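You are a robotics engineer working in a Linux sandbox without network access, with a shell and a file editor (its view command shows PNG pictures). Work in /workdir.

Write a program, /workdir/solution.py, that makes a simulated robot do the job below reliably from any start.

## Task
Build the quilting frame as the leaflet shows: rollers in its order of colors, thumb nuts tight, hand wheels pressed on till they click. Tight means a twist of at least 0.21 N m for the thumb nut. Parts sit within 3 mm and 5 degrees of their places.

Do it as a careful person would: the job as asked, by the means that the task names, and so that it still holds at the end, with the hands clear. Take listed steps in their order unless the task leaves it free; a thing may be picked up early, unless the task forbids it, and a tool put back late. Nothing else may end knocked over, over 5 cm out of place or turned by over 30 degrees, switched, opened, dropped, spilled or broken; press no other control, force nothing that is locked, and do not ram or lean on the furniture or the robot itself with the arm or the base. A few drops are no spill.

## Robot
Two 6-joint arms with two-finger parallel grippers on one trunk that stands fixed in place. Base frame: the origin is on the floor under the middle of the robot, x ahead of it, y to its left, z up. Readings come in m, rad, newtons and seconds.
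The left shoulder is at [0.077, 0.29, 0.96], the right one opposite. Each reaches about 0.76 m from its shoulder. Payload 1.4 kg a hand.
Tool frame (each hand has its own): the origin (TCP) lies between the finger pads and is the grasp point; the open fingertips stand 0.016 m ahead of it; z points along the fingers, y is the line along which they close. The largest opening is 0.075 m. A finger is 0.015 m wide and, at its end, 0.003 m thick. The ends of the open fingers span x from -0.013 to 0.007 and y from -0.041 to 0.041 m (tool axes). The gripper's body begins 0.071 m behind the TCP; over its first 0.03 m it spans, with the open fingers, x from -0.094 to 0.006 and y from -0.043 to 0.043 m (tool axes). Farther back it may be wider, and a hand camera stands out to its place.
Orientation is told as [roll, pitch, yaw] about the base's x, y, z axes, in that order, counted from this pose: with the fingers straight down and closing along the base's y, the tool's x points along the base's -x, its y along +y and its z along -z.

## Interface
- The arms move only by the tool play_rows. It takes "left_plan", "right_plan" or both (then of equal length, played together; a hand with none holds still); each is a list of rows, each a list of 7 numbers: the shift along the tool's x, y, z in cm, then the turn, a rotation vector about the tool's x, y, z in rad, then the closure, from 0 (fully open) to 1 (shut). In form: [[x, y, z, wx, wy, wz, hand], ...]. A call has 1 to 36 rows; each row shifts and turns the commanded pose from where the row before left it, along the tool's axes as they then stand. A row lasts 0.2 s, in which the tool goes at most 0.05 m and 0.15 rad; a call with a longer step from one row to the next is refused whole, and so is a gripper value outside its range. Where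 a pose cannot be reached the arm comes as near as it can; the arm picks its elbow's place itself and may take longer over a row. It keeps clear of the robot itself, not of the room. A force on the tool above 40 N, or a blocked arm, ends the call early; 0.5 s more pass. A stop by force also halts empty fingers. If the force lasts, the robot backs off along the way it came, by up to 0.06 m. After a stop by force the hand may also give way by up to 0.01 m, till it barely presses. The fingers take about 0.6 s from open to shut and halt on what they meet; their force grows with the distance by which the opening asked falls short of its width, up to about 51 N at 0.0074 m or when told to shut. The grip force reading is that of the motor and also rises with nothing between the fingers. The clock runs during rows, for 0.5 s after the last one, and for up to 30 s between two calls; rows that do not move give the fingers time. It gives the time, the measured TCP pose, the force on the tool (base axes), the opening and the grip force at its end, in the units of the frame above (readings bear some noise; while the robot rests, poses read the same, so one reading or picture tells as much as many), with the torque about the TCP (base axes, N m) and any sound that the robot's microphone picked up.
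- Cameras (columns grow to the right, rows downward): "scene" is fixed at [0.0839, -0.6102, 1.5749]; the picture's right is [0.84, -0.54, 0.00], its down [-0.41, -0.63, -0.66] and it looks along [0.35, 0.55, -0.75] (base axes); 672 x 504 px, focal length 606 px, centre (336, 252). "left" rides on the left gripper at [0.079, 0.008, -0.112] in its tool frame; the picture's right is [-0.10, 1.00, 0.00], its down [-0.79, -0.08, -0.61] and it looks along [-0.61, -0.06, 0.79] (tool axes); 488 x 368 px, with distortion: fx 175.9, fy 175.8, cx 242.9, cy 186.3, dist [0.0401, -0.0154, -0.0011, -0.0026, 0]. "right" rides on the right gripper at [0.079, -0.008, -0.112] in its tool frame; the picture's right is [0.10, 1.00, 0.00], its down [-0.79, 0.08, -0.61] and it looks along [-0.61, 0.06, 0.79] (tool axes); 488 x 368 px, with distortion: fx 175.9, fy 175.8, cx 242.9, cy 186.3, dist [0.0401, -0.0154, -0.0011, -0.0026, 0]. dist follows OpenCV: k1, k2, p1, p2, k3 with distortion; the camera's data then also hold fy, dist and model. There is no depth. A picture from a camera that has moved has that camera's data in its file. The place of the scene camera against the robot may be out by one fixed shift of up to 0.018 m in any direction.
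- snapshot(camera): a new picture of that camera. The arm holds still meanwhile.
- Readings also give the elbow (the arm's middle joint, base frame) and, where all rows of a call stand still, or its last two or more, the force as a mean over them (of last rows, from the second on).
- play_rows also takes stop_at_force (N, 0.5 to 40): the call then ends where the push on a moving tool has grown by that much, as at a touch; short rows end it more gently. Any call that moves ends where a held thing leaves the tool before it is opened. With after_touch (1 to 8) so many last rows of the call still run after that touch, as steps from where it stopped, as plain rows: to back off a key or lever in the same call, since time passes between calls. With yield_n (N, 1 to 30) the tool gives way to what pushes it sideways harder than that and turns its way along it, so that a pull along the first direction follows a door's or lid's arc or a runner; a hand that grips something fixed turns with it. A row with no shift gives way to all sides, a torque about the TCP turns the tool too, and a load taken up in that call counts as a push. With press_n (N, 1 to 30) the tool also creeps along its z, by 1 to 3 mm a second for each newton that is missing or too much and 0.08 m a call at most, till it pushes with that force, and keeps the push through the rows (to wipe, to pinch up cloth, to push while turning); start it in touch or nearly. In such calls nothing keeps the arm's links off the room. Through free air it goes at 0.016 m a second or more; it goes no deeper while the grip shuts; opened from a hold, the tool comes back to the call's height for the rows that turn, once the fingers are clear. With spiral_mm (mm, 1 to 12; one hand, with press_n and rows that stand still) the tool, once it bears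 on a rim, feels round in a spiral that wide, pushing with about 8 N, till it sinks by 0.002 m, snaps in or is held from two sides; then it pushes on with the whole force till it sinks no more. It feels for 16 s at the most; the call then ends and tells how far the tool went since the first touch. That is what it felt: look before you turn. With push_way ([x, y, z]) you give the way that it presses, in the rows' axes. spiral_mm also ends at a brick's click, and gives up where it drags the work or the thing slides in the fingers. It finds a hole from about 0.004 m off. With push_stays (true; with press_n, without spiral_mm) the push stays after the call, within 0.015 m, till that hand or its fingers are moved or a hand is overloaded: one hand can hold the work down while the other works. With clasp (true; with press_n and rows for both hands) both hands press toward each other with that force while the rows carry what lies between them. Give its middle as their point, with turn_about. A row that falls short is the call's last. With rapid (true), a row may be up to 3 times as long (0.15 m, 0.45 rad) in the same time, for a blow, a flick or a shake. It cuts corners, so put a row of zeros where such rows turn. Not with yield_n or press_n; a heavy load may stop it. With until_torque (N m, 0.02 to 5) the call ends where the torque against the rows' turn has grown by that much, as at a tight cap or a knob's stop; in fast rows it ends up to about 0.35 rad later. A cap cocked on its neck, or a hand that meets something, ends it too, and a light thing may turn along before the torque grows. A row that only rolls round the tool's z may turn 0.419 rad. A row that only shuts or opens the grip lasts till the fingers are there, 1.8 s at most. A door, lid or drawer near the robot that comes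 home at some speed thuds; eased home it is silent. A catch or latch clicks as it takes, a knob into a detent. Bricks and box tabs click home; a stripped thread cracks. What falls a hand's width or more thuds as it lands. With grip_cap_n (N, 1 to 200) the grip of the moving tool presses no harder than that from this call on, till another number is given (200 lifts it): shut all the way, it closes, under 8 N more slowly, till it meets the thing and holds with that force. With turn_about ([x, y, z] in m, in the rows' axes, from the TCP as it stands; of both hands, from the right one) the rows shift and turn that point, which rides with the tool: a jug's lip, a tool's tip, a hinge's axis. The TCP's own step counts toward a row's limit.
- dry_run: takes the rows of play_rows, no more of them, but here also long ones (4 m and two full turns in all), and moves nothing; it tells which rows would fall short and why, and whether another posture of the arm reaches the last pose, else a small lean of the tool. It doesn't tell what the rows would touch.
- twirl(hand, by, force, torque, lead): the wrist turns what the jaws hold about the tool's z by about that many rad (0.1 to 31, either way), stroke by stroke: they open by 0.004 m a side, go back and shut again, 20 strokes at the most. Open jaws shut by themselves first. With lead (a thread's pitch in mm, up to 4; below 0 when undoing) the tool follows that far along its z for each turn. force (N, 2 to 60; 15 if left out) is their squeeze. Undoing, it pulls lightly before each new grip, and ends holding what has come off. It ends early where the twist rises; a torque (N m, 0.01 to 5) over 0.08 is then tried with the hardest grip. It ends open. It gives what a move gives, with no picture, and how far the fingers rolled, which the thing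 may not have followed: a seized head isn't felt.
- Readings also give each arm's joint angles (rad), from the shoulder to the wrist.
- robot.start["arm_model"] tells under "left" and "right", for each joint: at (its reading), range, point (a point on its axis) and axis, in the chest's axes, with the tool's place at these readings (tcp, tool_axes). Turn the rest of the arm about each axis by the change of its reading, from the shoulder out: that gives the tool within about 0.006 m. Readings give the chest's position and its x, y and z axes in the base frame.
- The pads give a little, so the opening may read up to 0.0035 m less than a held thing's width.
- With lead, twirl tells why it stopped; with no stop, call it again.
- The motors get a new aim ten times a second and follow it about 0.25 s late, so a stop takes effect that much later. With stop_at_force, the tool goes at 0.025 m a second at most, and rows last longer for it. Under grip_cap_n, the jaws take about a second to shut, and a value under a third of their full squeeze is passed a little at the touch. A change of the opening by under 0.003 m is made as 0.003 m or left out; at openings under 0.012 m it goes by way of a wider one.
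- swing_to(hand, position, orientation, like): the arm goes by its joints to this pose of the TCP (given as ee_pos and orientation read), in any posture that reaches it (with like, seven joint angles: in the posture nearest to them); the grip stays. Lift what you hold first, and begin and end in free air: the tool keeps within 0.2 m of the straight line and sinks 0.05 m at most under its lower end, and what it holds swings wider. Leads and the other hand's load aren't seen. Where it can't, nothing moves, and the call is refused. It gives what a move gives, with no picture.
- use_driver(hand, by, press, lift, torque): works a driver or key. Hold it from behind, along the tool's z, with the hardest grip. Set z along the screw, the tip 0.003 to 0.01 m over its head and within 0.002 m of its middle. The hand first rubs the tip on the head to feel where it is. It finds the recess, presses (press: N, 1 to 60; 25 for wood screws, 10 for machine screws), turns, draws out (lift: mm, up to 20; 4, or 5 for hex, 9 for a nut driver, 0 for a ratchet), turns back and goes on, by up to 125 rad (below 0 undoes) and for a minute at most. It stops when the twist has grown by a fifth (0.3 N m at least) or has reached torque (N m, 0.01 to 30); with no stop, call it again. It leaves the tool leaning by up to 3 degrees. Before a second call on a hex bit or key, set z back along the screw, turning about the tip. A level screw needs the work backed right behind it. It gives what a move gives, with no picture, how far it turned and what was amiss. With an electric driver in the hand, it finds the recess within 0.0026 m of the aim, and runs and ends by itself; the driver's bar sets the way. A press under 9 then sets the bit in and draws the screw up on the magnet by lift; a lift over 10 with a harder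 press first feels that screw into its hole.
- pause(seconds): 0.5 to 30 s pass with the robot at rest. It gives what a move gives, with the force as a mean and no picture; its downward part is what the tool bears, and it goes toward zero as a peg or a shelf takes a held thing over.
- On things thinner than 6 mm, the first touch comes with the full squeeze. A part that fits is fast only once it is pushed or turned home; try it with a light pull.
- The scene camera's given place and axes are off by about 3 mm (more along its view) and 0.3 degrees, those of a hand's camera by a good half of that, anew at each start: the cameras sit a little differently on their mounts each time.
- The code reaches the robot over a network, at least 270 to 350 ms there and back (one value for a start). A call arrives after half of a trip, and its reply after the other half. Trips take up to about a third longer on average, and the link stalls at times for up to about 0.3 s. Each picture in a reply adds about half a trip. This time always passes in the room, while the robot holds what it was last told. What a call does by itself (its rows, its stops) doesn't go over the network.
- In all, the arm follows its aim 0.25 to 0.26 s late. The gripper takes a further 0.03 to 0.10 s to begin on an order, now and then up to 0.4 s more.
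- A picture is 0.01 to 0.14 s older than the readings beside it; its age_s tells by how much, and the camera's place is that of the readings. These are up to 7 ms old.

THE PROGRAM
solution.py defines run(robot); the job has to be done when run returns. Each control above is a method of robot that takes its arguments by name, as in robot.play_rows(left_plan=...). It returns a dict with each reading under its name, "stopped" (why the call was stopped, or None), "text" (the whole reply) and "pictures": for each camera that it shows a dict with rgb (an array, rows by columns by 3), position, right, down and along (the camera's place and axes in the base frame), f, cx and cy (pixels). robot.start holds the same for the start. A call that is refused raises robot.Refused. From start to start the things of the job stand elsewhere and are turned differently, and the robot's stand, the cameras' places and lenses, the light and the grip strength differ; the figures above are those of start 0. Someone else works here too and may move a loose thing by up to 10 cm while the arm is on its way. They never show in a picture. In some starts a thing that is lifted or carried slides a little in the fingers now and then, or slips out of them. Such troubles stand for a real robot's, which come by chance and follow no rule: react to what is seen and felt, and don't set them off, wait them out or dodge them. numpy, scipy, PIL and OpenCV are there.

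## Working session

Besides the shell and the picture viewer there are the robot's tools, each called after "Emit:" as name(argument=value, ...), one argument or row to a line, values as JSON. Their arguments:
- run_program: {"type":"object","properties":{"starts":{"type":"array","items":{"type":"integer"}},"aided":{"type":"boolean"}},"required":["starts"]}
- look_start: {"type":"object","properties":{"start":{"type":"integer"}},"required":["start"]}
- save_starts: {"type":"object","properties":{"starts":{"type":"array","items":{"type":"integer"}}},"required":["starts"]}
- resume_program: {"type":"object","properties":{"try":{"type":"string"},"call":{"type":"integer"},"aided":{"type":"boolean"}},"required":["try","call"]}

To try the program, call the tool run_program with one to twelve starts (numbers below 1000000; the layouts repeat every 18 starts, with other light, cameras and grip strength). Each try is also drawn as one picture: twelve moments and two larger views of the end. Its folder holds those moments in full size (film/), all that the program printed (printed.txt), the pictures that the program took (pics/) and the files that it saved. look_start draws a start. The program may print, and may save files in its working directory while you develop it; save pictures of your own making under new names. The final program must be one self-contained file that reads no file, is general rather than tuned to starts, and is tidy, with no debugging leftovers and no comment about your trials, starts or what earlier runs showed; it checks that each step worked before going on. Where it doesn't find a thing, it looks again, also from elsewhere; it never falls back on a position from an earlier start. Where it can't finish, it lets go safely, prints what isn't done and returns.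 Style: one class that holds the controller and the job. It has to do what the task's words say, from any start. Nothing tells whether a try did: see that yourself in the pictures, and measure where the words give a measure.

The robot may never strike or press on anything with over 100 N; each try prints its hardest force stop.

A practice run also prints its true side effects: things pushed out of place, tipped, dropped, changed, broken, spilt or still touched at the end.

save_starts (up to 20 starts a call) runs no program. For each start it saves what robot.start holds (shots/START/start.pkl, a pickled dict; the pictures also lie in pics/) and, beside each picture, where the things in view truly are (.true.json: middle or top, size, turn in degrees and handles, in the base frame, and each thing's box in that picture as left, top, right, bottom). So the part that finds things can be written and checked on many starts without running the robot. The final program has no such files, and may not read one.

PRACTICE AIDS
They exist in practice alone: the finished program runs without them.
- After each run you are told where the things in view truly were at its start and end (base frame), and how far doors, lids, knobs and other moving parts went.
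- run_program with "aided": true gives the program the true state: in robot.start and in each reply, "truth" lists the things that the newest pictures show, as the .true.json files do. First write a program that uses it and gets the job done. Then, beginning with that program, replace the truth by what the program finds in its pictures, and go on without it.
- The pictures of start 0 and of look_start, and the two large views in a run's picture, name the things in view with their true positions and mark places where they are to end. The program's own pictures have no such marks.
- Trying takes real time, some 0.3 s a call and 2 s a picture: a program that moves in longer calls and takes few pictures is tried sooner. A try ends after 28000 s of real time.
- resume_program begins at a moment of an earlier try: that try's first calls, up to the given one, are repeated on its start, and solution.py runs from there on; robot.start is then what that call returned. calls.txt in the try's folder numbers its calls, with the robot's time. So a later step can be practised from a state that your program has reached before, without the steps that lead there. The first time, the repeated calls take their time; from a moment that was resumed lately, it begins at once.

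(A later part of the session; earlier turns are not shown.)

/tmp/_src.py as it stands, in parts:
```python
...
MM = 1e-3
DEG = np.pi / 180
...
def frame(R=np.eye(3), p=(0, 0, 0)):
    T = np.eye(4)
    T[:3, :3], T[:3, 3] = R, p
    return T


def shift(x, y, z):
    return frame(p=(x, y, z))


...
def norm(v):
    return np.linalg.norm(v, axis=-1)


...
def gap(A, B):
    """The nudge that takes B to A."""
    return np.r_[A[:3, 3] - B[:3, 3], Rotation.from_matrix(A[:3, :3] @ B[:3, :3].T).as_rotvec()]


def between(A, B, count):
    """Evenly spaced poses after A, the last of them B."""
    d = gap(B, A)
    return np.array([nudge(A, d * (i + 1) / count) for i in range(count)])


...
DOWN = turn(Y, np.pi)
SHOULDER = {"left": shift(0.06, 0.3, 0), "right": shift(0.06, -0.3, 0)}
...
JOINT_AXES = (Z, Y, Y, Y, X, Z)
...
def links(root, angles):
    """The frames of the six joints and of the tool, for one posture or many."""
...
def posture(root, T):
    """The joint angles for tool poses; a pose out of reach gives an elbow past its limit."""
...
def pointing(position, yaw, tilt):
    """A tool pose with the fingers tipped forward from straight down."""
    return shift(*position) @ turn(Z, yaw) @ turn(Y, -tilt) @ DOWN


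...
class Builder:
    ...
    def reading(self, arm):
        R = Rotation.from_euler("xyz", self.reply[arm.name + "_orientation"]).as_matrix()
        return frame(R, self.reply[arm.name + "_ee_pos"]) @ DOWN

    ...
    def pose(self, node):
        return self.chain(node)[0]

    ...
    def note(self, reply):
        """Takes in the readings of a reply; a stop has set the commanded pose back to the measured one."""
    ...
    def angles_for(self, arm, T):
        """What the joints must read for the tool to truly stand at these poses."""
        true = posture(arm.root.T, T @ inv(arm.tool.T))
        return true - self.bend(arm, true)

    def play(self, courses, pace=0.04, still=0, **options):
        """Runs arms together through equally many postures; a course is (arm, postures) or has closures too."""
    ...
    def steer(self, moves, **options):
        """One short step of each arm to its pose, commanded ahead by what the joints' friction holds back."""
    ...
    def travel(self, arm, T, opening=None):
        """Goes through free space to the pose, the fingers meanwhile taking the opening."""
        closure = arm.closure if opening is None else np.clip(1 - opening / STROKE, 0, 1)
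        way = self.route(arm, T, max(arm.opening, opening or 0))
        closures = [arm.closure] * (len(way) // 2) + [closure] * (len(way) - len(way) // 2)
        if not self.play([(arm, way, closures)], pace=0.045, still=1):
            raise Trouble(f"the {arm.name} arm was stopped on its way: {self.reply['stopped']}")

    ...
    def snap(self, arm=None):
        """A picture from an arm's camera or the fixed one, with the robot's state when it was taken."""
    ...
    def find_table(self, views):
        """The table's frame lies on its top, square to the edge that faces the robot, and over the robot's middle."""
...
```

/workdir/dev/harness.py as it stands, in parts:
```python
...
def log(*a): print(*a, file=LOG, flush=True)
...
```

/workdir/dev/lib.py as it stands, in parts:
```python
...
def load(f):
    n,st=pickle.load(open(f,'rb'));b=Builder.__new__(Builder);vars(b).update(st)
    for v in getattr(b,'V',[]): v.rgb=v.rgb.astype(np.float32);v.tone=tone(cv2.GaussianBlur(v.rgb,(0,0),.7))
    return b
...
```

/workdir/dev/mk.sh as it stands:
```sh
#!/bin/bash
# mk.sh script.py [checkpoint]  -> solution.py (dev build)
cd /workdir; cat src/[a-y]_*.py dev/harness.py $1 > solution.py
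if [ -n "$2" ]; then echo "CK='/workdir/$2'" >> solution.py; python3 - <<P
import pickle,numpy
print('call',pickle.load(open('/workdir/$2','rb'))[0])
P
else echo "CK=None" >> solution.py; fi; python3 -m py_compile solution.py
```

```bash
cd /workdir && cat dev/ctl0.py | head -40; cat > dev/c1.py <<'E'
from lib import *
r=pickle.load(open(sys.argv[1]+'/rec.pkl','rb'));name=sys.argv[2];a,b_=int(sys.argv[3]),int(sys.argv[4])
st=pickle.load(open('shots/%d/start.pkl'%(int(sys.argv[1].split('start')[1])%18),'rb'))
foot=shift(*st['chest position'])@SHOULDER[name]
def rd(x): return frame(Rotation.from_euler('xyz',x[name+'_orientation']).as_matrix(),x[name+'_ee_pos'])@DOWN
C=rd(st);q=qc=posture(foot,C)
for n,f,kw,x in r:
    if f!='play_rows': continue
    rows=kw.get(name+'_plan')
    for row in rows or []: C=C@frame(Rotation.from_rotvec(row[3:6]).as_matrix(),np.array(row[:3])/100)
    q2,qc2=posture(foot,rd(x)),posture(foot,C)
    if a<=n<=b_: print(n,len(rows or []),'dcmd',np.rint((qc2-qc)*1e3).astype(int),'dq',np.rint((q2-q)*1e3).astype(int),'lead',np.rint((qc2-q2)*1e3).astype(int),'t',x['t'])
    q,qc=q2,qc2
E
python3 dev/c1.py runs/008_start0 right 14 72
```

```text
import pickle,time
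np.set_printoptions(precision=4,suppress=True,linewidth=170)
def meas(r,h):
    T=np.eye(4);T[:3,:3]=Ro.from_euler('xyz',r[h+'_orientation']).as_matrix()@DOWN;T[:3,3]=r[h+'_ee_pos'];return T
def qof(r,h): return np.array(r[h+'_joint angles'])[[0,1,3,4,5,6]]
class C:
    def __init__(s,robot):
        s.r=robot;s.last=robot.start;s.cmd={h:meas(robot.start,h) for h in SG};s.g={h:0. for h in SG};s.log=[];s.n=0
    def rows(s,A,B,g,step=.03,rot=.1,n=None):
        rv=Ro.from_matrix(A[:3,:3].T@B[:3,:3]).as_rotvec();d=B[:3,3]-A[:3,3]
        n=n or max(1,int(np.ceil(max(np.linalg.norm(d)/step,np.linalg.norm(rv)/rot))))
        out=[];R=A[:3,:3]
        for i in range(n):
            out.append([*(R.T@d/n*100),*(rv/n),g]);R=R@Ro.from_rotvec(rv/n).as_matrix()
        return [[float(x) for x in r] for r in out]
    def move(s,h,T,g=None,step=.03,rot=.1,n=None,still=0,tag='',**kw):
        if g is not None: s.g[h]=g
        rows=s.rows(s.cmd[h],T,s.g[h],step,rot,n)+[[0,0,0,0,0,0,s.g[h]]]*still
        t0=time.time()
        for i in range(0,len(rows),36):
            r=s.r.play_rows(**{h+'_plan':rows[i:i+36]},**kw)
            if r['stopped']: break
        s.cmd[h]=T.copy();s.last=r;M=meas(r,h);qc=ik(h,T)
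        if 0: print(tag,h,'t',r['t'],'wall %.1f'%(time.time()-t0),'stop',r['stopped'],'err mm',(M[:3,3]-T[:3,3])*1000,'dq mrad',None if qc is None else (qof(r,h)-qc)*1000,'F',r[h+'_ft_force'],'op',r[h+'_opening'],list(r.get('pictures',{})))
        s.log.append(('move',tag,h,T.copy(),{k:v for k,v in r.items() if k!='pictures'}))
        return r
    def snap(s,cam,tag=''):
        t0=time.time();r=s.r.snapshot(camera=cam);s.last=r
        s.log.append(('snap',tag,cam,r));return r
    def save(s): pickle.dump(s.log,open('log.pkl','wb'))
14 22 dcmd [  275   773   -77 -1264  -184  -116] dq [  270   767   -73 -1255  -167  -107] lead [  2   7  -6 -17 -12  -3] t 38.7
16 2 dcmd [   5   69   35 -102   -3    0] dq [  7  66  35 -93  -6  -1] lead [  0  10  -5 -25  -8  -2] t 40.5
17 1 dcmd [  3  17  -2 -30  -6  -4] dq [  3  18   1 -43  -7  -2] lead [  1   8  -8 -12  -7  -5] t 41.5
19 2 dcmd [ -2  51  21 -58  -3  -2] dq [ -1  51  18 -54  -3  -2] lead [  0   8  -5 -16  -7  -5] t 43.4
20 1 dcmd [ -1  45  -5 -50  -2   1] dq [ -1  44  -8 -41   0   0] lead [  0   8  -2 -25  -9  -4] t 44.5
21 1 dcmd [ -1  10   8 -16  -1   2] dq [ -3  10  10 -25  -1  -1] lead [  1   8  -4 -16  -9  -1] t 45.5
22 3 dcmd [0 0 0 0 0 0] dq [ 1  1  1 -6 -1  1] lead [  1   7  -4 -10  -8  -3] t 47.1
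23 5 dcmd [  -2 -196  -42  246    9    3] dq [   0 -184  -43  243   -1   -1] lead [-1 -5 -4 -7  2  2] t 48.9
25 24 dcmd [  494   499 -1145   763  -337  -342] dq [  491   489 -1138   784  -313  -337] lead [  2   5 -11 -28 -21  -3] t 55.2
27 1 dcmd [  4  -3  34 -40 -18 -13] dq [  4  -4  36 -39 -19 -10] lead [  1   6 -12 -29 -20  -7] t 56.9
28 1 dcmd [  1   4   2 -26  -5   2] dq [  1   1   4 -35  -7  -4] lead [  2   9 -14 -19 -18   0] t 58.0
29 1 dcmd [ 0  4  7 -9  0 12] dq [  0   3  12 -21   0   7] lead [  2  10 -19  -7 -18   4] t 59.2
31 1 dcmd [ 2  4  1 21  6  0] dq [ 3  5 -5  7 -2  0] lead [  1  10 -13   7 -10   3] t 60.8
32 1 dcmd [-1  3  1 -4  8  0] dq [-2  1  4  1  2 -1] lead [  1  11 -16   2  -4   4] t 61.8
33 1 dcmd [ -2   3   4 -21   8  -1] dq [ 0  9 -7  3 -2 -2] lead [  0   5  -5 -22   6   5] t 62.8
34 1 dcmd [ -2  -8  24 -15   2  -1] dq [ -1  -2  19 -15   2   0] lead [ -1  -1   0 -21   7   4] t 64.0
35 1 dcmd [ -1   0   8 -14   3   0] dq [ -2  -4  19 -19   3   1] lead [ -1   3 -10 -16   7   2] t 65.0
36 1 dcmd [ 3  6 -2 -7  2  0] dq [ 2  3 -4  1  4 -1] lead [  1   6  -8 -24   4   3] t 66.0
37 1 dcmd [  3   4  19 -17  -5  -1] dq [  3   7  11 -16  -1   1] lead [  1   4   0 -25   0   1] t 67.0
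39 1 dcmd [  1   6  29 -37  -8   4] dq [ -1   6  24 -30   1  -1] lead [  2   3   5 -32  -8   6] t 68.7
40 1 dcmd [  1  16  31 -52  -3   2] dq [  1  16  34 -51  -2   1] lead [  2   3   2 -32  -9   7] t 69.7
41 1 dcmd [  1  19  25 -45  -4   2] dq [  2  20  21 -41  -3  -1] lead [  1   2   5 -37 -10   9] t 70.7
42 1 dcmd [ -1  22  19 -44  -2   0] dq [ -2  20  22 -44   0   4] lead [  2   4   2 -37 -12   5] t 71.7
43 1 dcmd [ -2  16  10 -26  -2  -3] dq [  0  13  18 -37   0   0] lead [  0   7  -6 -26 -14   2] t 72.7
44 1 dcmd [ -1  12  -5 -10  -2  -4] dq [ -1  13  -3 -10  -2   0] lead [  1   6  -8 -26 -14  -3] t 73.7
45 1 dcmd [-1  5  0 -6 -1 -5] dq [ 1  7 -3 -6 -3 -2] lead [  0   4  -5 -25 -12  -5] t 74.7
47 3 dcmd [0 0 0 0 0 0] dq [ 0 -1  2  0  1  1] lead [  0   5  -7 -26 -13  -6] t 77.9
48 5 dcmd [ -1 -98 -98 223  14   8] dq [  -1  -86 -103  185    3    2] lead [-1 -7 -2 13 -1 -1] t 79.7
50 19 dcmd [-678 -296  444  165  502  462] dq [-680 -302  448  162  495  454] lead [ 1 -1 -6 16  6  8] t 85.0
52 2 dcmd [ -1  38  59 -97   1   5] dq [ -2  30  53 -63   1   2] lead [  3   7  -1 -19   6  10] t 86.9
53 1 dcmd [  2  11  11 -26   5   9] dq [  1  12  11 -32   7  11] lead [  3   6   0 -13   4   8] t 87.9
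55 2 dcmd [  0  33  26 -55  -6  -6] dq [  1  31  28 -52   1   2] lead [  3   8  -2 -16  -3  -1] t 89.7
56 2 dcmd [  1  30  17 -49  -5  -8] dq [  4  33  11 -48  -3  -3] lead [  0   5   3 -17  -4  -5] t 90.9
57 1 dcmd [ -1   5   3 -10  -3  -7] dq [ -3   4  11 -20  -1  -2] lead [  2   6  -5  -7  -7 -10] t 91.9
58 3 dcmd [0 0 0 0 0 0] dq [ 1  1  1 -7 -2 -4] lead [ 1  5 -6  0 -5 -6] t 93.5
59 5 dcmd [  -2 -118  -94  214    6    7] dq [  -3 -105  -98  210    1    0] lead [ 1 -8 -3  4 -1  1] t 95.3
61 15 dcmd [ 272  174 -529  365 -103 -237] dq [ 272  162 -517  383  -94 -230] lead [  2   4 -15 -15  -9  -6] t 99.8
63 1 dcmd [  5   8  12 -22 -12 -13] dq [  4   6   1 -21  -5  -9] lead [  3   6  -3 -16 -16 -10] t 101.4
64 1 dcmd [  1   1  21 -20  -7  -1] dq [ -1   2  25 -21  -4   0] lead [  6   5  -7 -15 -19 -11] t 102.4
65 1 dcmd [  0  -1   5 -13  -4  -1] dq [  5   0   0  -7 -15  -8] lead [  1   3  -2 -21  -8  -5] t 103.4
67 1 dcmd [  3   2  14 -10  19  15] dq [  0  -1  15 -16   8   2] lead [  4   7  -3 -14   4   8] t 105.0
68 1 dcmd [ 2  2  1 -6  5  7] dq [ 4  1  3 -6  1  4] lead [  1   8  -5 -13   8  11] t 106.1
69 1 dcmd [-5  2 11 -7  2  2] dq [ -5   0  20 -16   2   3] lead [  1   9 -14  -3   7  10] t 107.1
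70 1 dcmd [-3  2 -3  4  0 -2] dq [-2  1  0 -2  2  2] lead [ -1  11 -17   2   4   6] t 108.1
71 1 dcmd [  1   2   8 -17  -5  -6] dq [ 2  7 -4  1 -2 -1] lead [ -2   5  -4 -16   1   0] t 109.1
72 1 dcmd [  2  -8  26 -15  -6  -6] dq [  1  -2  19 -17   0  -1] lead [  0   0   3 -15  -4  -5] t 110.1
```

```bash
cd /workdir && cat > dev/x3.py <<'E'
def script(b):
    V=[b.snap()];b.find_table(V);arm=b.arms['right']
    T=pointing((.52,-.12,.90),.3,25*DEG);b.travel(arm,T)
    def go(d,n,waits):
        C=arm.command;P=between(C,shift(*np.array(d)*MM)@C,n)
        b.play([(arm,posture(arm.foot,P))])
        log('step',d,n)
        for i in range(waits+1):
            log('   t %.1f'%b.reply['t'],np.rint((posture(arm.foot,arm.command)-arm.angles)*1e3).astype(int),(b.reading(arm)[:3,3]-arm.command[:3,3])*1e3,b.reply['right_ft_force'])
            if i<waits: b.note(b.robot.pause(seconds=.5 if i<2 else 3))
    go((0,0,0),1,4)
    for n in (1,8):
        for d in ((0,0,-10),(0,0,-10),(0,0,-3),(0,0,23),(3,0,0),(-3,0,0),(-3,0,0),(0,3,0),(0,-3,0),(3,0,0)): go(d,n,3)
E
dev/mk.sh dev/x3.py
```

```text
(no output)
```

Emit:
run_program(
  starts=[0],
)

```text
start 0: the program ran to its end; ended at 179 s after 87 calls; force stops 0; side effects: none; picture: runs/011_start0/film.png
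truly, at the start (base frame, m): frame base middle [0.548, -0.017, 0.792], turned -86.0 degrees; side cheek middle [0.537, -0.19, 0.767], turned -87.0 degrees; cap rail middle [0.533, -0.309, 0.747], turned -87.0 degrees; side cheek middle [0.545, -0.259, 0.767], turned -86.0 degrees; cap rail middle [0.507, -0.365, 0.747], turned -95.0 degrees; orange roller middle [0.551, 0.154, 0.76], turned -89.0 degrees; white roller middle [0.551, 0.258, 0.76], turned -89.0 degrees; blue roller middle [0.551, 0.206, 0.76], turned -89.0 degrees; washer middle [0.492, 0.433, 0.756], turned -6.0 degrees; washer middle [0.546, 0.427, 0.756], turned -6.0 degrees; washer middle [0.6, 0.421, 0.756], turned -6.0 degrees; washer middle [0.653, 0.415, 0.756], turned -6.0 degrees; hand wheel middle [0.418, 0.333, 0.749], turned 0.0 degrees; hand wheel middle [0.572, 0.337, 0.749], turned 7.0 degrees; hand wheel middle [0.691, 0.352, 0.749], turned 23.0 degrees; thumb nut middle [0.481, -0.429, 0.748], turned -30.0 degrees
truly, at the end (base frame, m): frame base middle [0.548, -0.017, 0.792], turned -86.0 degrees; side cheek middle [0.537, -0.19, 0.767], turned -87.0 degrees; cap rail middle [0.533, -0.309, 0.747], turned -87.0 degrees; side cheek middle [0.545, -0.259, 0.767], turned -86.0 degrees; cap rail middle [0.507, -0.365, 0.747], turned -95.0 degrees; orange roller middle [0.551, 0.154, 0.76], turned -89.0 degrees; white roller middle [0.551, 0.258, 0.76], turned -89.0 degrees; blue roller middle [0.551, 0.206, 0.76], turned -89.0 degrees; washer middle [0.492, 0.433, 0.756], turned -6.0 degrees; washer middle [0.546, 0.427, 0.756], turned -6.0 degrees; washer middle [0.6, 0.421, 0.756], turned -6.0 degrees; washer middle [0.653, 0.415, 0.756], turned -6.0 degrees; hand wheel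 middle [0.418, 0.333, 0.749], turned 0.0 degrees; hand wheel middle [0.572, 0.337, 0.749], turned 7.0 degrees; hand wheel middle [0.691, 0.352, 0.749], turned 23.0 degrees; thumb nut middle [0.481, -0.429, 0.748], turned -30.0 degrees
```

```bash
cd /workdir && cut -c1-110 runs/011_start0/log.txt
```

```text
step (0, 0, 0) 1
   t 5.9 [ 0  6 -7 -6 -9  7] [-3.33  0.62  0.25] [-6.3, -2.2, -0.8]
   t 7.2 [ 0  5 -6 -6 -9  7] [-3.23  0.62  0.25] [-4.8, -1.6, -1.6]
   t 8.5 [ 0  6 -8 -5 -9  7] [-3.33  0.52  0.05] [-5.5, -2.4, -0.8]
   t 12.3 [  0   7 -10  -2  -9   8] [-3.13  0.52  0.05] [-4.7, -1.1, -0.3]
   t 16.1 [ 0  7 -9 -2 -9  8] [-3.03  0.52  0.05] [-3.2, -1.0, -0.2]
step (0, 0, -10) 1
   t 17.1 [  1   6  -1 -12 -10   6] [-2.93  0.22  1.75] [-0.9, 0.1, 2.1]
   t 18.4 [  1   4  -1  -7 -10   6] [-1.93  0.52  1.25] [-0.2, 0.1, 2.2]
   t 19.8 [  1   4  -1  -7 -10   6] [-1.93  0.52  1.05] [-1.4, 0.0, 1.8]
   t 23.6 [  2   4  -3  -5 -10   6] [-2.03  0.32  0.65] [-0.9, 1.2, 1.6]
step (0, 0, -10) 1
   t 24.6 [  0   4   2 -16  -8   7] [-3.13  0.52  1.85] [-0.6, 0.1, 2.8]
   t 25.9 [ 1  6 -4 -5 -9  7] [-2.13  0.42  1.35] [0.5, 0.4, 2.7]
   t 27.2 [ 1  6 -5 -4 -9  7] [-2.23  0.32  1.15] [0.0, 0.1, 0.7]
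   t 31.0 [ 1  5 -4 -7 -7  8] [-2.43  0.22  0.85] [-0.4, 0.2, 1.0]
step (0, 0, -3) 1
   t 32.0 [ 0  7 -3 -7 -7  6] [-2.33  0.72  1.85] [0.9, 0.2, 2.1]
   t 33.4 [ 0  5  0 -8 -7  6] [-1.93  0.82  1.75] [0.2, -0.4, 2.5]
   t 34.7 [ 0  5 -1 -7 -7  6] [-2.03  0.82  1.65] [-1.0, -0.3, 1.7]
   t 38.5 [ 0  7 -5 -5 -7  7] [-2.43  0.72  1.25] [-1.1, -0.2, 1.2]
step (0, 0, 23) 1
   t 39.5 [ 1 -4 -9 29 -7  6] [ 3.57  2.42 -3.05] [0.9, 0.5, -1.9]
   t 40.8 [ 2 -4 -7 13 -9  6] [ 0.47  1.22 -3.15] [-0.8, 0.3, -2.1]
   t 42.1 [ 1 -2 -9 15 -9  6] [ 0.57  1.32 -2.95] [-0.5, 0.5, -2.8]
   t 45.9 [ 2 -3 -6 13 -9  5] [ 0.87  1.22 -2.55] [1.1, 0.7, -2.2]
step (3, 0, 0) 1
   t 47.0 [  0   7 -10  17  -8   7] [1.07 2.12 1.15] [-6.8, -1.9, -1.4]
   t 48.3 [  1   7 -11  16  -8   6] [0.87 1.72 1.25] [-6.1, -1.8, -1.0]
   t 49.6 [  1   7 -11  16  -8   6] [0.87 1.72 1.25] [-6.2, -1.4, -1.3]
   t 53.4 [  1   7 -10  16  -8   6] [1.07 1.62 1.25] [-4.8, -1.7, -0.6]
step (-3, 0, 0) 1
   t 54.4 [ 1 -4  0  4 -7  6] [ 0.27  1.32 -1.85] [7.1, 2.1, -0.7]
   t 55.7 [ 1 -4  0  4 -7  6] [ 0.27  1.32 -1.85] [4.3, 2.0, -0.2]
   t 57.0 [ 1 -4  0  4 -7  6] [ 0.27  1.32 -1.75] [3.5, 1.6, 0.4]
   t 60.9 [ 1 -4  0  3 -7  5] [ 0.27  1.22 -1.55] [3.2, 1.8, -0.9]
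step (-3, 0, 0) 1
   t 61.9 [ 2 -5  2 -3 -9  3] [-0.53  0.52 -1.65] [7.1, 2.1, 0.9]
   t 63.2 [ 2 -4  1 -2 -9  3] [-0.63  0.42 -1.75] [5.9, 2.8, -0.4]
   t 64.5 [ 2 -4  1 -2 -8  3] [-0.63  0.42 -1.65] [6.2, 2.4, 0.6]
   t 68.3 [ 2 -3  1 -2 -8  3] [-0.73  0.32 -1.55] [4.6, 1.1, -0.6]
step (0, 3, 0) 1
   t 69.3 [  1   2  -7   2 -10  -2] [-1.53  0.82 -0.85] [-2.8, -1.8, -1.5]
   t 70.6 [  0   2  -6   2 -10  -2] [-1.43  0.92 -0.75] [-2.5, -1.6, -2.0]
   t 71.9 [  1   2  -4   1 -10  -2] [-1.33  0.92 -0.55] [-2.5, -0.4, -1.6]
   t 75.8 [  0   1  -3   2 -10  -2] [-0.83  1.12 -0.25] [-1.4, -1.1, -1.5]
step (0, -3, 0) 1
   t 76.8 [ 0 -2 -1  0 -8  3] [-0.93  1.32 -1.45] [5.0, 2.4, 1.1]
   t 78.1 [ 0 -4  1 -3 -8  3] [-1.03  1.22 -1.45] [3.8, 3.0, 0.3]
   t 79.4 [ 0 -3  1 -3 -8  3] [-1.03  1.12 -1.45] [4.7, 2.1, 1.0]
   t 83.2 [ 0 -3  0 -2 -8  3] [-1.13  1.02 -1.45] [4.4, 2.1, -0.1]
step (3, 0, 0) 1
   t 84.2 [  0   7 -10   5  -7   5] [-1.63  0.92  0.55] [-5.6, -2.2, -1.6]
   t 85.5 [  0   9 -14   8  -7   4] [-1.53  0.82  0.55] [-5.9, -2.2, -0.9]
   t 86.9 [  0   9 -13   8  -7   4] [-1.43  0.82  0.55] [-5.7, -2.4, -0.6]
   t 90.7 [  0   8 -11   7  -7   4] [-1.23  0.82  0.65] [-3.8, -2.1, -1.4]
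step (0, 0, -10) 8
   t 93.1 [  0   4   3 -11  -7   5] [-1.73  0.82  2.35] [0.3, 0.0, 1.7]
   t 94.4 [ 1  6 -3 -6 -8  4] [-2.13  0.12  1.55] [0.3, 0.5, 1.6]
   t 95.7 [ 1  5 -1 -9 -8  4] [-2.23  0.02  1.35] [-0.4, 1.3, 1.8]
   t 99.5 [ 1  5 -3 -7 -8  3] [-2.33 -0.08  1.05] [0.5, 0.4, 1.8]
step (0, 0, -10) 8
   t 102.0 [  1   4   4 -10  -7   4] [-1.23  0.72  2.35] [-0.5, 0.4, 1.8]
   t 103.3 [  1   3   5 -10  -7   4] [-1.03  0.72  2.15] [-0.3, 0.1, 2.2]
   t 104.6 [ 1  3  4 -9 -7  4] [-1.13  0.72  2.05] [-1.1, -0.1, 2.1]
   t 108.4 [  1   2   5 -11  -8   4] [-1.23  0.52  1.75] [-0.2, -1.2, 1.1]
step (0, 0, -3) 8
   t 110.8 [  2   5   0 -11  -8   3] [-2.43 -0.38  1.35] [0.5, 0.3, 1.7]
   t 112.1 [  2   4   0 -11  -8   3] [-2.33 -0.28  1.25] [1.2, 0.0, 1.4]
   t 113.4 [  2   4   0 -11  -8   3] [-2.33 -0.38  1.15] [1.2, -0.1, 2.2]
   t 117.2 [  2   4  -1 -10  -8   3] [-2.43 -0.38  0.95] [-0.2, 0.9, 0.8]
step (0, 0, 23) 8
   t 119.6 [ 1 -5 -3 11 -7  3] [ 1.07  1.22 -2.75] [1.5, 0.2, -3.1]
   t 121.0 [ 1 -2 -7 11 -7  3] [ 0.27  0.92 -2.65] [0.2, 0.8, -2.1]
   t 122.3 [ 1 -2 -6 10 -7  4] [ 0.27  1.12 -2.45] [0.8, -0.4, -2.8]
   t 126.1 [ 1 -4 -2  8 -7  4] [ 0.87  1.32 -1.85] [1.1, 1.9, -1.2]
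step (3, 0, 0) 8
   t 128.5 [ 0  7 -8 15 -5  6] [1.27 1.72 1.75] [-7.5, -1.9, -1.0]
   t 129.8 [ 0  5 -5 12 -5  6] [1.17 1.62 1.65] [-5.5, -2.2, -0.8]
   t 131.1 [ 0  6 -6 12 -5  6] [1.17 1.52 1.65] [-6.1, -1.9, -1.2]
   t 134.9 [ 0  5 -4 11 -5  5] [1.37 1.52 1.75] [-4.7, -1.1, 0.0]
step (-3, 0, 0) 8
   t 137.4 [ 2 -2 -3  4 -8  3] [-0.23  0.52 -1.55] [8.2, 2.6, 0.2]
   t 138.7 [ 2 -2 -3  4 -8  3] [-0.23  0.52 -1.55] [7.1, 2.4, 0.5]
   t 140.0 [ 2 -1 -3  4 -8  3] [-0.33  0.52 -1.55] [5.3, 2.1, -0.1]
   t 143.8 [ 1 -1 -4  3 -5  4] [-0.43  0.42 -1.35] [4.7, 2.4, -0.9]
step (-3, 0, 0) 8
   t 146.2 [ 2 -4  4 -3 -7  1] [ 0.07  0.22 -0.95] [6.4, 2.4, 0.0]
   t 147.5 [ 2 -4  5 -4 -7  1] [ 0.07  0.32 -0.75] [7.1, 1.9, -0.3]
   t 148.8 [ 2 -4  5 -4 -7  1] [-0.03  0.32 -0.65] [5.2, 2.2, -0.2]
   t 152.6 [ 2 -3  4 -4 -7  1] [-0.13  0.22 -0.45] [4.2, 2.3, 0.5]
step (0, 3, 0) 8
   t 155.1 [ 1 -1  1 -3 -8 -3] [-0.63  0.62 -0.05] [-2.1, -2.0, -1.5]
   t 156.4 [ 1  1 -1  0 -8 -3] [-0.53  0.72  0.15] [-2.7, -0.9, -1.4]
   t 157.7 [ 1  1  0 -1 -9 -5] [-0.43  0.72  0.25] [-2.3, -0.6, -1.6]
   t 161.5 [ 1  1  2 -3 -9 -5] [-0.33  0.72  0.75] [-0.2, -0.8, -0.7]
step (0, -3, 0) 8
   t 163.9 [ 0 -2  3 -4 -8  1] [-0.73  1.22 -0.45] [2.1, 1.3, -1.1]
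   t 165.2 [ 0 -2  3 -4 -8  1] [-0.73  1.22 -0.35] [3.2, 2.4, -1.4]
   t 166.5 [ 0 -3  0 -4 -7  2] [-1.63  0.72 -1.65] [6.3, 3.0, 0.9]
   t 170.3 [ 0 -2 -1 -4 -7  2] [-1.73  0.62 -1.55] [5.2, 1.6, -0.4]
step (3, 0, 0) 8
   t 172.8 [ 0  8 -8  4 -5  4] [-0.83  0.62  1.65] [-5.5, -1.9, -0.6]
   t 174.1 [ 0  8 -7  4 -5  4] [-0.73  0.62  1.65] [-6.3, -2.9, -0.4]
   t 175.4 [ 0  7 -6  3 -5  4] [-0.63  0.62  1.75] [-5.8, -2.5, -0.3]
   t 179.2 [ 1  7 -5  3 -5  4] [-0.43  0.52  1.75] [-3.8, -0.7, -0.3]
```

```bash
cd /workdir && cat > dev/x4.py <<'E'
def steer2(b,arm,T,still,pace,idle_=.006,F0=np.array([1,5,6,9,7,6])*MM):
    if not hasattr(arm,'F'): arm.F=F0.copy();arm.bias=np.zeros(6)
    start=arm.angles;need=b.angles_for(arm,T)-start
    *joints,tool=links(arm.foot,start)
    J=np.array([np.cross(F[:3,k],tool[:3,3]-F[:3,3]) for F,k in zip(joints,JOINT_AXES)]).T
    idle=need[3:]*(np.abs(need[3:])<idle_)
    need+=np.r_[np.linalg.solve(J[:,:3],J[:,3:]@idle),-idle]
    way=np.sign(need)*(np.abs(need)>.0006)
    lead=np.where(way!=0,arm.bias+way*arm.F,.8*(posture(arm.foot,arm.command)-start-arm.bias)+arm.bias)
    b.play([(arm,[start+need+lead])],pace=pace,still=still)
    miss=(start+need-arm.angles)*np.abs(way)
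    arm.bias=np.clip(arm.bias+.3*miss,-.02,.02);arm.F=np.clip(arm.F+.2*way*miss,.5*F0,2*F0)
def script(b):
    V=[b.snap()];b.find_table(V);arm=b.arms['right']
    for name,f in (('A',lambda T:Builder.steer(b,[(arm,T)])),('B',lambda T:Builder.steer(b,[(arm,T)],still=3)),('C0',lambda T:steer2(b,arm,T,0,.015)),('C2',lambda T:steer2(b,arm,T,2,.015)),('C2s',lambda T:steer2(b,arm,T,2,.004)),('C4',lambda T:steer2(b,arm,T,4,.01)),('C2n',lambda T:steer2(b,arm,T,2,.015,0))):
        rng=np.random.default_rng(1);E=[]
        for P in (pointing((.52,-.12,.92),.3,25*DEG),pointing((.56,.05,.92),.0,45*DEG),pointing((.42,-.15,.92),.6,0)):
            b.travel(arm,P);z=0;d=np.zeros(3)
            for dz in (10,15,4,0,0,2,2,3,10,3,0):
                z-=dz;d=rng.normal(0,.8,3)*MM if dz in(0,4) else d;T=shift(*d)@shift(0,0,z*MM)@P;f(T);E.append(gap(b.pose(arm.tool),T)*U)
        E=np.array(E);e=norm(E[:,:3]).reshape(3,-1)
        log(name,'rms',np.sqrt((E**2).mean(0)),'mean',E.mean(0)[:3],'by step',e.mean(0).round(1),getattr(arm,'F',0)*1e3)
E
dev/mk.sh dev/x4.py
```

```text
(no output)
```

Emit:
run_program(
  starts=[0],
)

```text
start 0: the program ran to its end; ended at 405 s after 253 calls; force stops 0; side effects: none; picture: runs/012_start0/film.png
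truly, at the start (base frame, m): frame base middle [0.548, -0.017, 0.792], turned -86.0 degrees; side cheek middle [0.537, -0.19, 0.767], turned -87.0 degrees; cap rail middle [0.533, -0.309, 0.747], turned -87.0 degrees; side cheek middle [0.545, -0.259, 0.767], turned -86.0 degrees; cap rail middle [0.507, -0.365, 0.747], turned -95.0 degrees; orange roller middle [0.551, 0.154, 0.76], turned -89.0 degrees; white roller middle [0.551, 0.258, 0.76], turned -89.0 degrees; blue roller middle [0.551, 0.206, 0.76], turned -89.0 degrees; washer middle [0.492, 0.433, 0.756], turned -6.0 degrees; washer middle [0.546, 0.427, 0.756], turned -6.0 degrees; washer middle [0.6, 0.421, 0.756], turned -6.0 degrees; washer middle [0.653, 0.415, 0.756], turned -6.0 degrees; hand wheel middle [0.418, 0.333, 0.749], turned 0.0 degrees; hand wheel middle [0.572, 0.337, 0.749], turned 7.0 degrees; hand wheel middle [0.691, 0.352, 0.749], turned 23.0 degrees; thumb nut middle [0.481, -0.429, 0.748], turned -30.0 degrees
truly, at the end (base frame, m): frame base middle [0.548, -0.017, 0.792], turned -86.0 degrees; side cheek middle [0.537, -0.19, 0.767], turned -87.0 degrees; cap rail middle [0.533, -0.309, 0.747], turned -87.0 degrees; side cheek middle [0.545, -0.259, 0.767], turned -86.0 degrees; cap rail middle [0.507, -0.365, 0.747], turned -95.0 degrees; orange roller middle [0.551, 0.154, 0.76], turned -89.0 degrees; white roller middle [0.551, 0.258, 0.76], turned -89.0 degrees; blue roller middle [0.551, 0.206, 0.76], turned -89.0 degrees; washer middle [0.492, 0.433, 0.756], turned -6.0 degrees; washer middle [0.546, 0.427, 0.756], turned -6.0 degrees; washer middle [0.6, 0.421, 0.756], turned -6.0 degrees; washer middle [0.653, 0.415, 0.756], turned -6.0 degrees; hand wheel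 middle [0.418, 0.333, 0.749], turned 0.0 degrees; hand wheel middle [0.572, 0.337, 0.749], turned 7.0 degrees; hand wheel middle [0.691, 0.352, 0.749], turned 23.0 degrees; thumb nut middle [0.481, -0.429, 0.748], turned -30.0 degrees
```

```bash
cd /workdir && cat runs/012_start0/log.txt
```

```text
A rms [1.39 1.01 1.36 0.24 0.39 0.16] mean [-0.29 -0.11 -0.17] by step [4.  2.  1.8 1.5 1.9 2.1 1.2 1.2 1.7 0.7 2.5] 0.0
B rms [0.95 0.74 1.32 0.15 0.22 0.11] mean [-0.07 -0.15 -0.27] by step [1.6 1.7 1.4 2.  2.6 1.8 2.3 1.  0.8 0.9 1. ] 0.0
C0 rms [1.23 0.85 1.23 0.19 0.32 0.17] mean [ 0.08  0.08 -0.04] by step [2.6 1.7 1.6 1.2 2.  1.6 1.5 2.4 1.3 1.2 1.9] [ 0.71  6.21  3.    9.22 10.19  7.16]
C2 rms [0.88 0.78 1.6  0.21 0.21 0.12] mean [0.06 0.11 0.14] by step [2.2 2.5 0.9 2.5 2.4 1.5 1.6 1.3 1.4 1.3 0.9] [1.13 4.43 3.94 9.48 7.3  6.31]
C2s rms [0.87 0.57 1.04 0.18 0.22 0.15] mean [0.07 0.08 0.03] by step [1.7 0.6 0.9 1.2 2.1 1.8 0.8 0.9 1.1 0.7 1.8] [0.81 4.69 3.   5.21 8.36 8.48]
C4 rms [0.93 0.78 1.38 0.23 0.23 0.11] mean [0.02 0.11 0.06] by step [1.4 1.3 1.1 1.9 2.  2.2 2.4 1.7 0.5 0.5 1.5] [ 1.59  4.93  4.94 10.2   7.97  9.4 ]
C2n rms [0.7  0.67 1.22 0.13 0.2  0.12] mean [-0.05 -0.04 -0.2 ] by step [2.5 1.2 1.3 1.9 0.9 1.2 1.6 1.  1.3 0.6 1.7] [0.55 5.5  5.45 8.82 7.05 7.47]
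```

```bash
cd /workdir && sed -i "s/q2,qc2=posture(foot,rd(x)),posture(foot,C)/q2,qc2=np.array(x[name+'_joint angles'])[[0,1,3,4,5,6]]*SG+OFF,posture(foot,C)/; s/^C=rd(st);q=qc=posture(foot,C)/C=rd(st);q=qc=posture(foot,C);SG=np.array(eval(sys.argv[5]));OFF=q-SG*np.array(st[name+'_joint angles'])[[0,1,3,4,5,6]]/" dev/c1.py && grep -n "SG\b\|sign" dev/kin.py | head -5; python3 - <<'E'
import sys;sys.path.insert(0,'dev')
from lib import *
r=pickle.load(open('runs/012_start0/rec.pkl','rb'));foot=shift(0,0,.96)@SHOULDER['right']
R=[x for n,f,kw,x in r if f=='play_rows']
Q=np.array([posture(foot,frame(Rotation.from_euler('xyz',x['right_orientation']).as_matrix(),x['right_ee_pos'])@DOWN) for x in R]);A=np.array([x['right_joint angles'] for x in R])[:,[0,1,3,4,5,6]]
for j in range(6): p=np.polyfit(A[:,j],Q[:,j],1);print(p,np.std(Q[:,j]-np.polyval(p,A[:,j]))*1e3)
E
```

```text
7:SG={'left':np.array([-1,1,1,1,1,1.]),'right':np.array([1,1,1,1,-1,-1.])}
12:    a=(np.asarray(q)-Q0)*SG[h]
29:    return np.array([a0,a1,a2,a3,a4,a5])*SG[h]+Q0
39:    for h in SG:
[0.999 0.   ] 0.6473197884237012
[1. 0.] 1.166215265354331
[ 1.    -1.571] 1.882872667804038
[ 0.999 -1.57 ] 1.5690295175700544
[-1.    1.57] 0.9240711780963144
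[-1. -0.] 0.9029845341947395
```

```bash
cd /workdir && python3 dev/c1.py runs/012_start0 right 218 253 "[1,1,1,1,-1,-1]"
```

```text
218 8 dcmd [ -31  -30 -125 -275  -34 -260] dq [ -30  -33 -112 -273  -28 -248] lead [-4 -3 -6 -7 -5 -5] t 350.1
219 3 dcmd [-11   7  38 -46 -10  -7] dq [-10   0  35 -50  -9  -7] lead [-5  4 -3 -3 -7 -5] t 351.5
220 3 dcmd [  3   8  44 -53  16   2] dq [  3   9  37 -48   2  -3] lead [-4  3  4 -8  7  0] t 352.9
221 3 dcmd [  4   5   7 -12  -1  16] dq [ 2  7  2 -6  0  2] lead [ -3   0   9 -14   6  14] t 354.4
222 3 dcmd [  2 -15  13  -8  -1   0] dq [ 1 -4 14 -7  0  0] lead [ -2 -11   8 -15   5  14] t 355.8
223 3 dcmd [ 0  0 -2 -1 -1  2] dq [  0  -7   7 -11   0   1] lead [-2 -5 -1 -5  4 14] t 357.2
224 3 dcmd [ 0 12  0 -4 -1  1] dq [ 2  4  3 -3  0  0] lead [-4  4 -4 -6  3 15] t 358.6
225 3 dcmd [-3  3 12 -5 -1 -1] dq [-5  0  9 -7  2  6] lead [-2  7 -1 -5  0  8] t 360.0
226 3 dcmd [ -1   4  -1  -8  -8 -18] dq [ 2  9 -5 -2 -7 -7] lead [ -5   2   3 -11  -1  -3] t 361.4
227 3 dcmd [  0   7  31 -38  12  18] dq [ -2   5  29 -39   3   1] lead [ -3   4   5 -10   8  14] t 362.9
228 3 dcmd [  0   3   8 -11   2   1] dq [  0   3  11 -10   0   0] lead [ -3   4   2 -11  10  15] t 364.3
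229 3 dcmd [ -2   2 -13   2   2   2] dq [  0   4  -4 -11   0   0] lead [-5  2 -7  3 12 17] t 365.7
230 13 dcmd [ 330  345 -700  148 -452 -484] dq [ 325  356 -733  154 -426 -460] lead [ -1  -9  27  -3 -14  -7] t 369.1
231 3 dcmd [  0 -16  60 -58  -8  -5] dq [  1 -14  75 -49 -17  -6] lead [ -2 -11  12 -12  -4  -6] t 370.5
232 4 dcmd [  0  -8  76 -68  -1  -2] dq [  2 -10  81 -70   0  -1] lead [ -4  -8   7 -10  -5  -7] t 372.1
233 3 dcmd [  0  -4  25 -20  -1  -2] dq [  0  -4  29 -22   0   0] lead [-3 -8  3 -8 -6 -9] t 373.6
234 3 dcmd [ -3  18 -27  30  16   0] dq [ -2  12 -33  15   0  -6] lead [-4 -2 10  7 10 -3] t 375.0
235 3 dcmd [  0 -19  26 -26  -1  22] dq [-1 -5 18  0  0  2] lead [ -3 -17  18 -20   9  16] t 376.4
236 3 dcmd [  0  -3  13 -13  -1   3] dq [ 0 -5 10 -7  0  0] lead [ -4 -15  21 -26   8  19] t 377.8
237 3 dcmd [  0   0  10 -13  -1   2] dq [  0  -7  23 -26   2   9] lead [ -4  -8   8 -13   5  12] t 379.3
238 3 dcmd [  0  14   9 -10   0 -23] dq [ 0  9  3 -5  0 -7] lead [ -4  -4  14 -18   5  -4] t 380.7
239 3 dcmd [  0   0  34 -38   0  -2] dq [  0   3  18 -23   0   0] lead [ -4  -7  30 -32   4  -5] t 382.1
240 3 dcmd [  0  -6  21 -20   0  20] dq [  0  -3  33 -35  -2   3] lead [ -4 -10  18 -18   6  11] t 383.6
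241 3 dcmd [  2  17 -38  45  -1 -18] dq [  1  13 -42  32   0  -5] lead [-3 -6 22 -5  5 -2] t 385.0
242 16 dcmd [-283 -369  332  684  474  727] dq [-281 -370  353  667  466  707] lead [-5 -6  1 12 12 18] t 389.0
243 3 dcmd [ -8  -8  61 -65  11  16] dq [ -8  -1  48 -42  17  23] lead [ -5 -13  13 -11   7  12] t 390.4
244 4 dcmd [  0  13  44 -50 -16 -17] dq [  1   0  53 -56  -3  -2] lead [-5  0  4 -5 -6 -3] t 392.0
245 3 dcmd [  0 -15  26 -14  -3   2] dq [ -1  -7  24 -12   0   0] lead [-5 -8  6 -7 -9 -1] t 393.4
246 3 dcmd [  2  21 -27  22  -1  -4] dq [  3   8 -17   3  -5  -5] lead [-5  4 -4 12 -5  0] t 394.9
247 3 dcmd [ -3   8 -12   7  15  20] dq [ -3   9 -12   7   3   5] lead [-5  4 -4 12  6 15] t 396.3
248 3 dcmd [ -3   3   1 -21   2   3] dq [-2  7 -4 -3  2  5] lead [-6  0  2 -6  7 13] t 397.7
249 3 dcmd [ -1  -1  18  -6 -14 -15] dq [-4  2 11 -4 -2 -2] lead [-3 -4  9 -8 -5  0] t 399.1
250 3 dcmd [  2   4   8 -12  -1  -1] dq [  2   0   8 -10   0   0] lead [ -3   0   8 -10  -6  -1] t 400.5
251 3 dcmd [  2   7  27 -37  -1  -1] dq [  4   7  30 -39   0   0] lead [-5  0  6 -8 -7 -2] t 402.0
252 3 dcmd [  0   2   7 -11  -1   0] dq [ 0  2  3 -8  0 -3] lead [ -4   0   9 -10  -8   1] t 403.4
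253 3 dcmd [  3   2 -15  21   0  -4] dq [ 1  0  0  0  0 -2] lead [-3  2 -6 11 -8 -1] t 404.8
```

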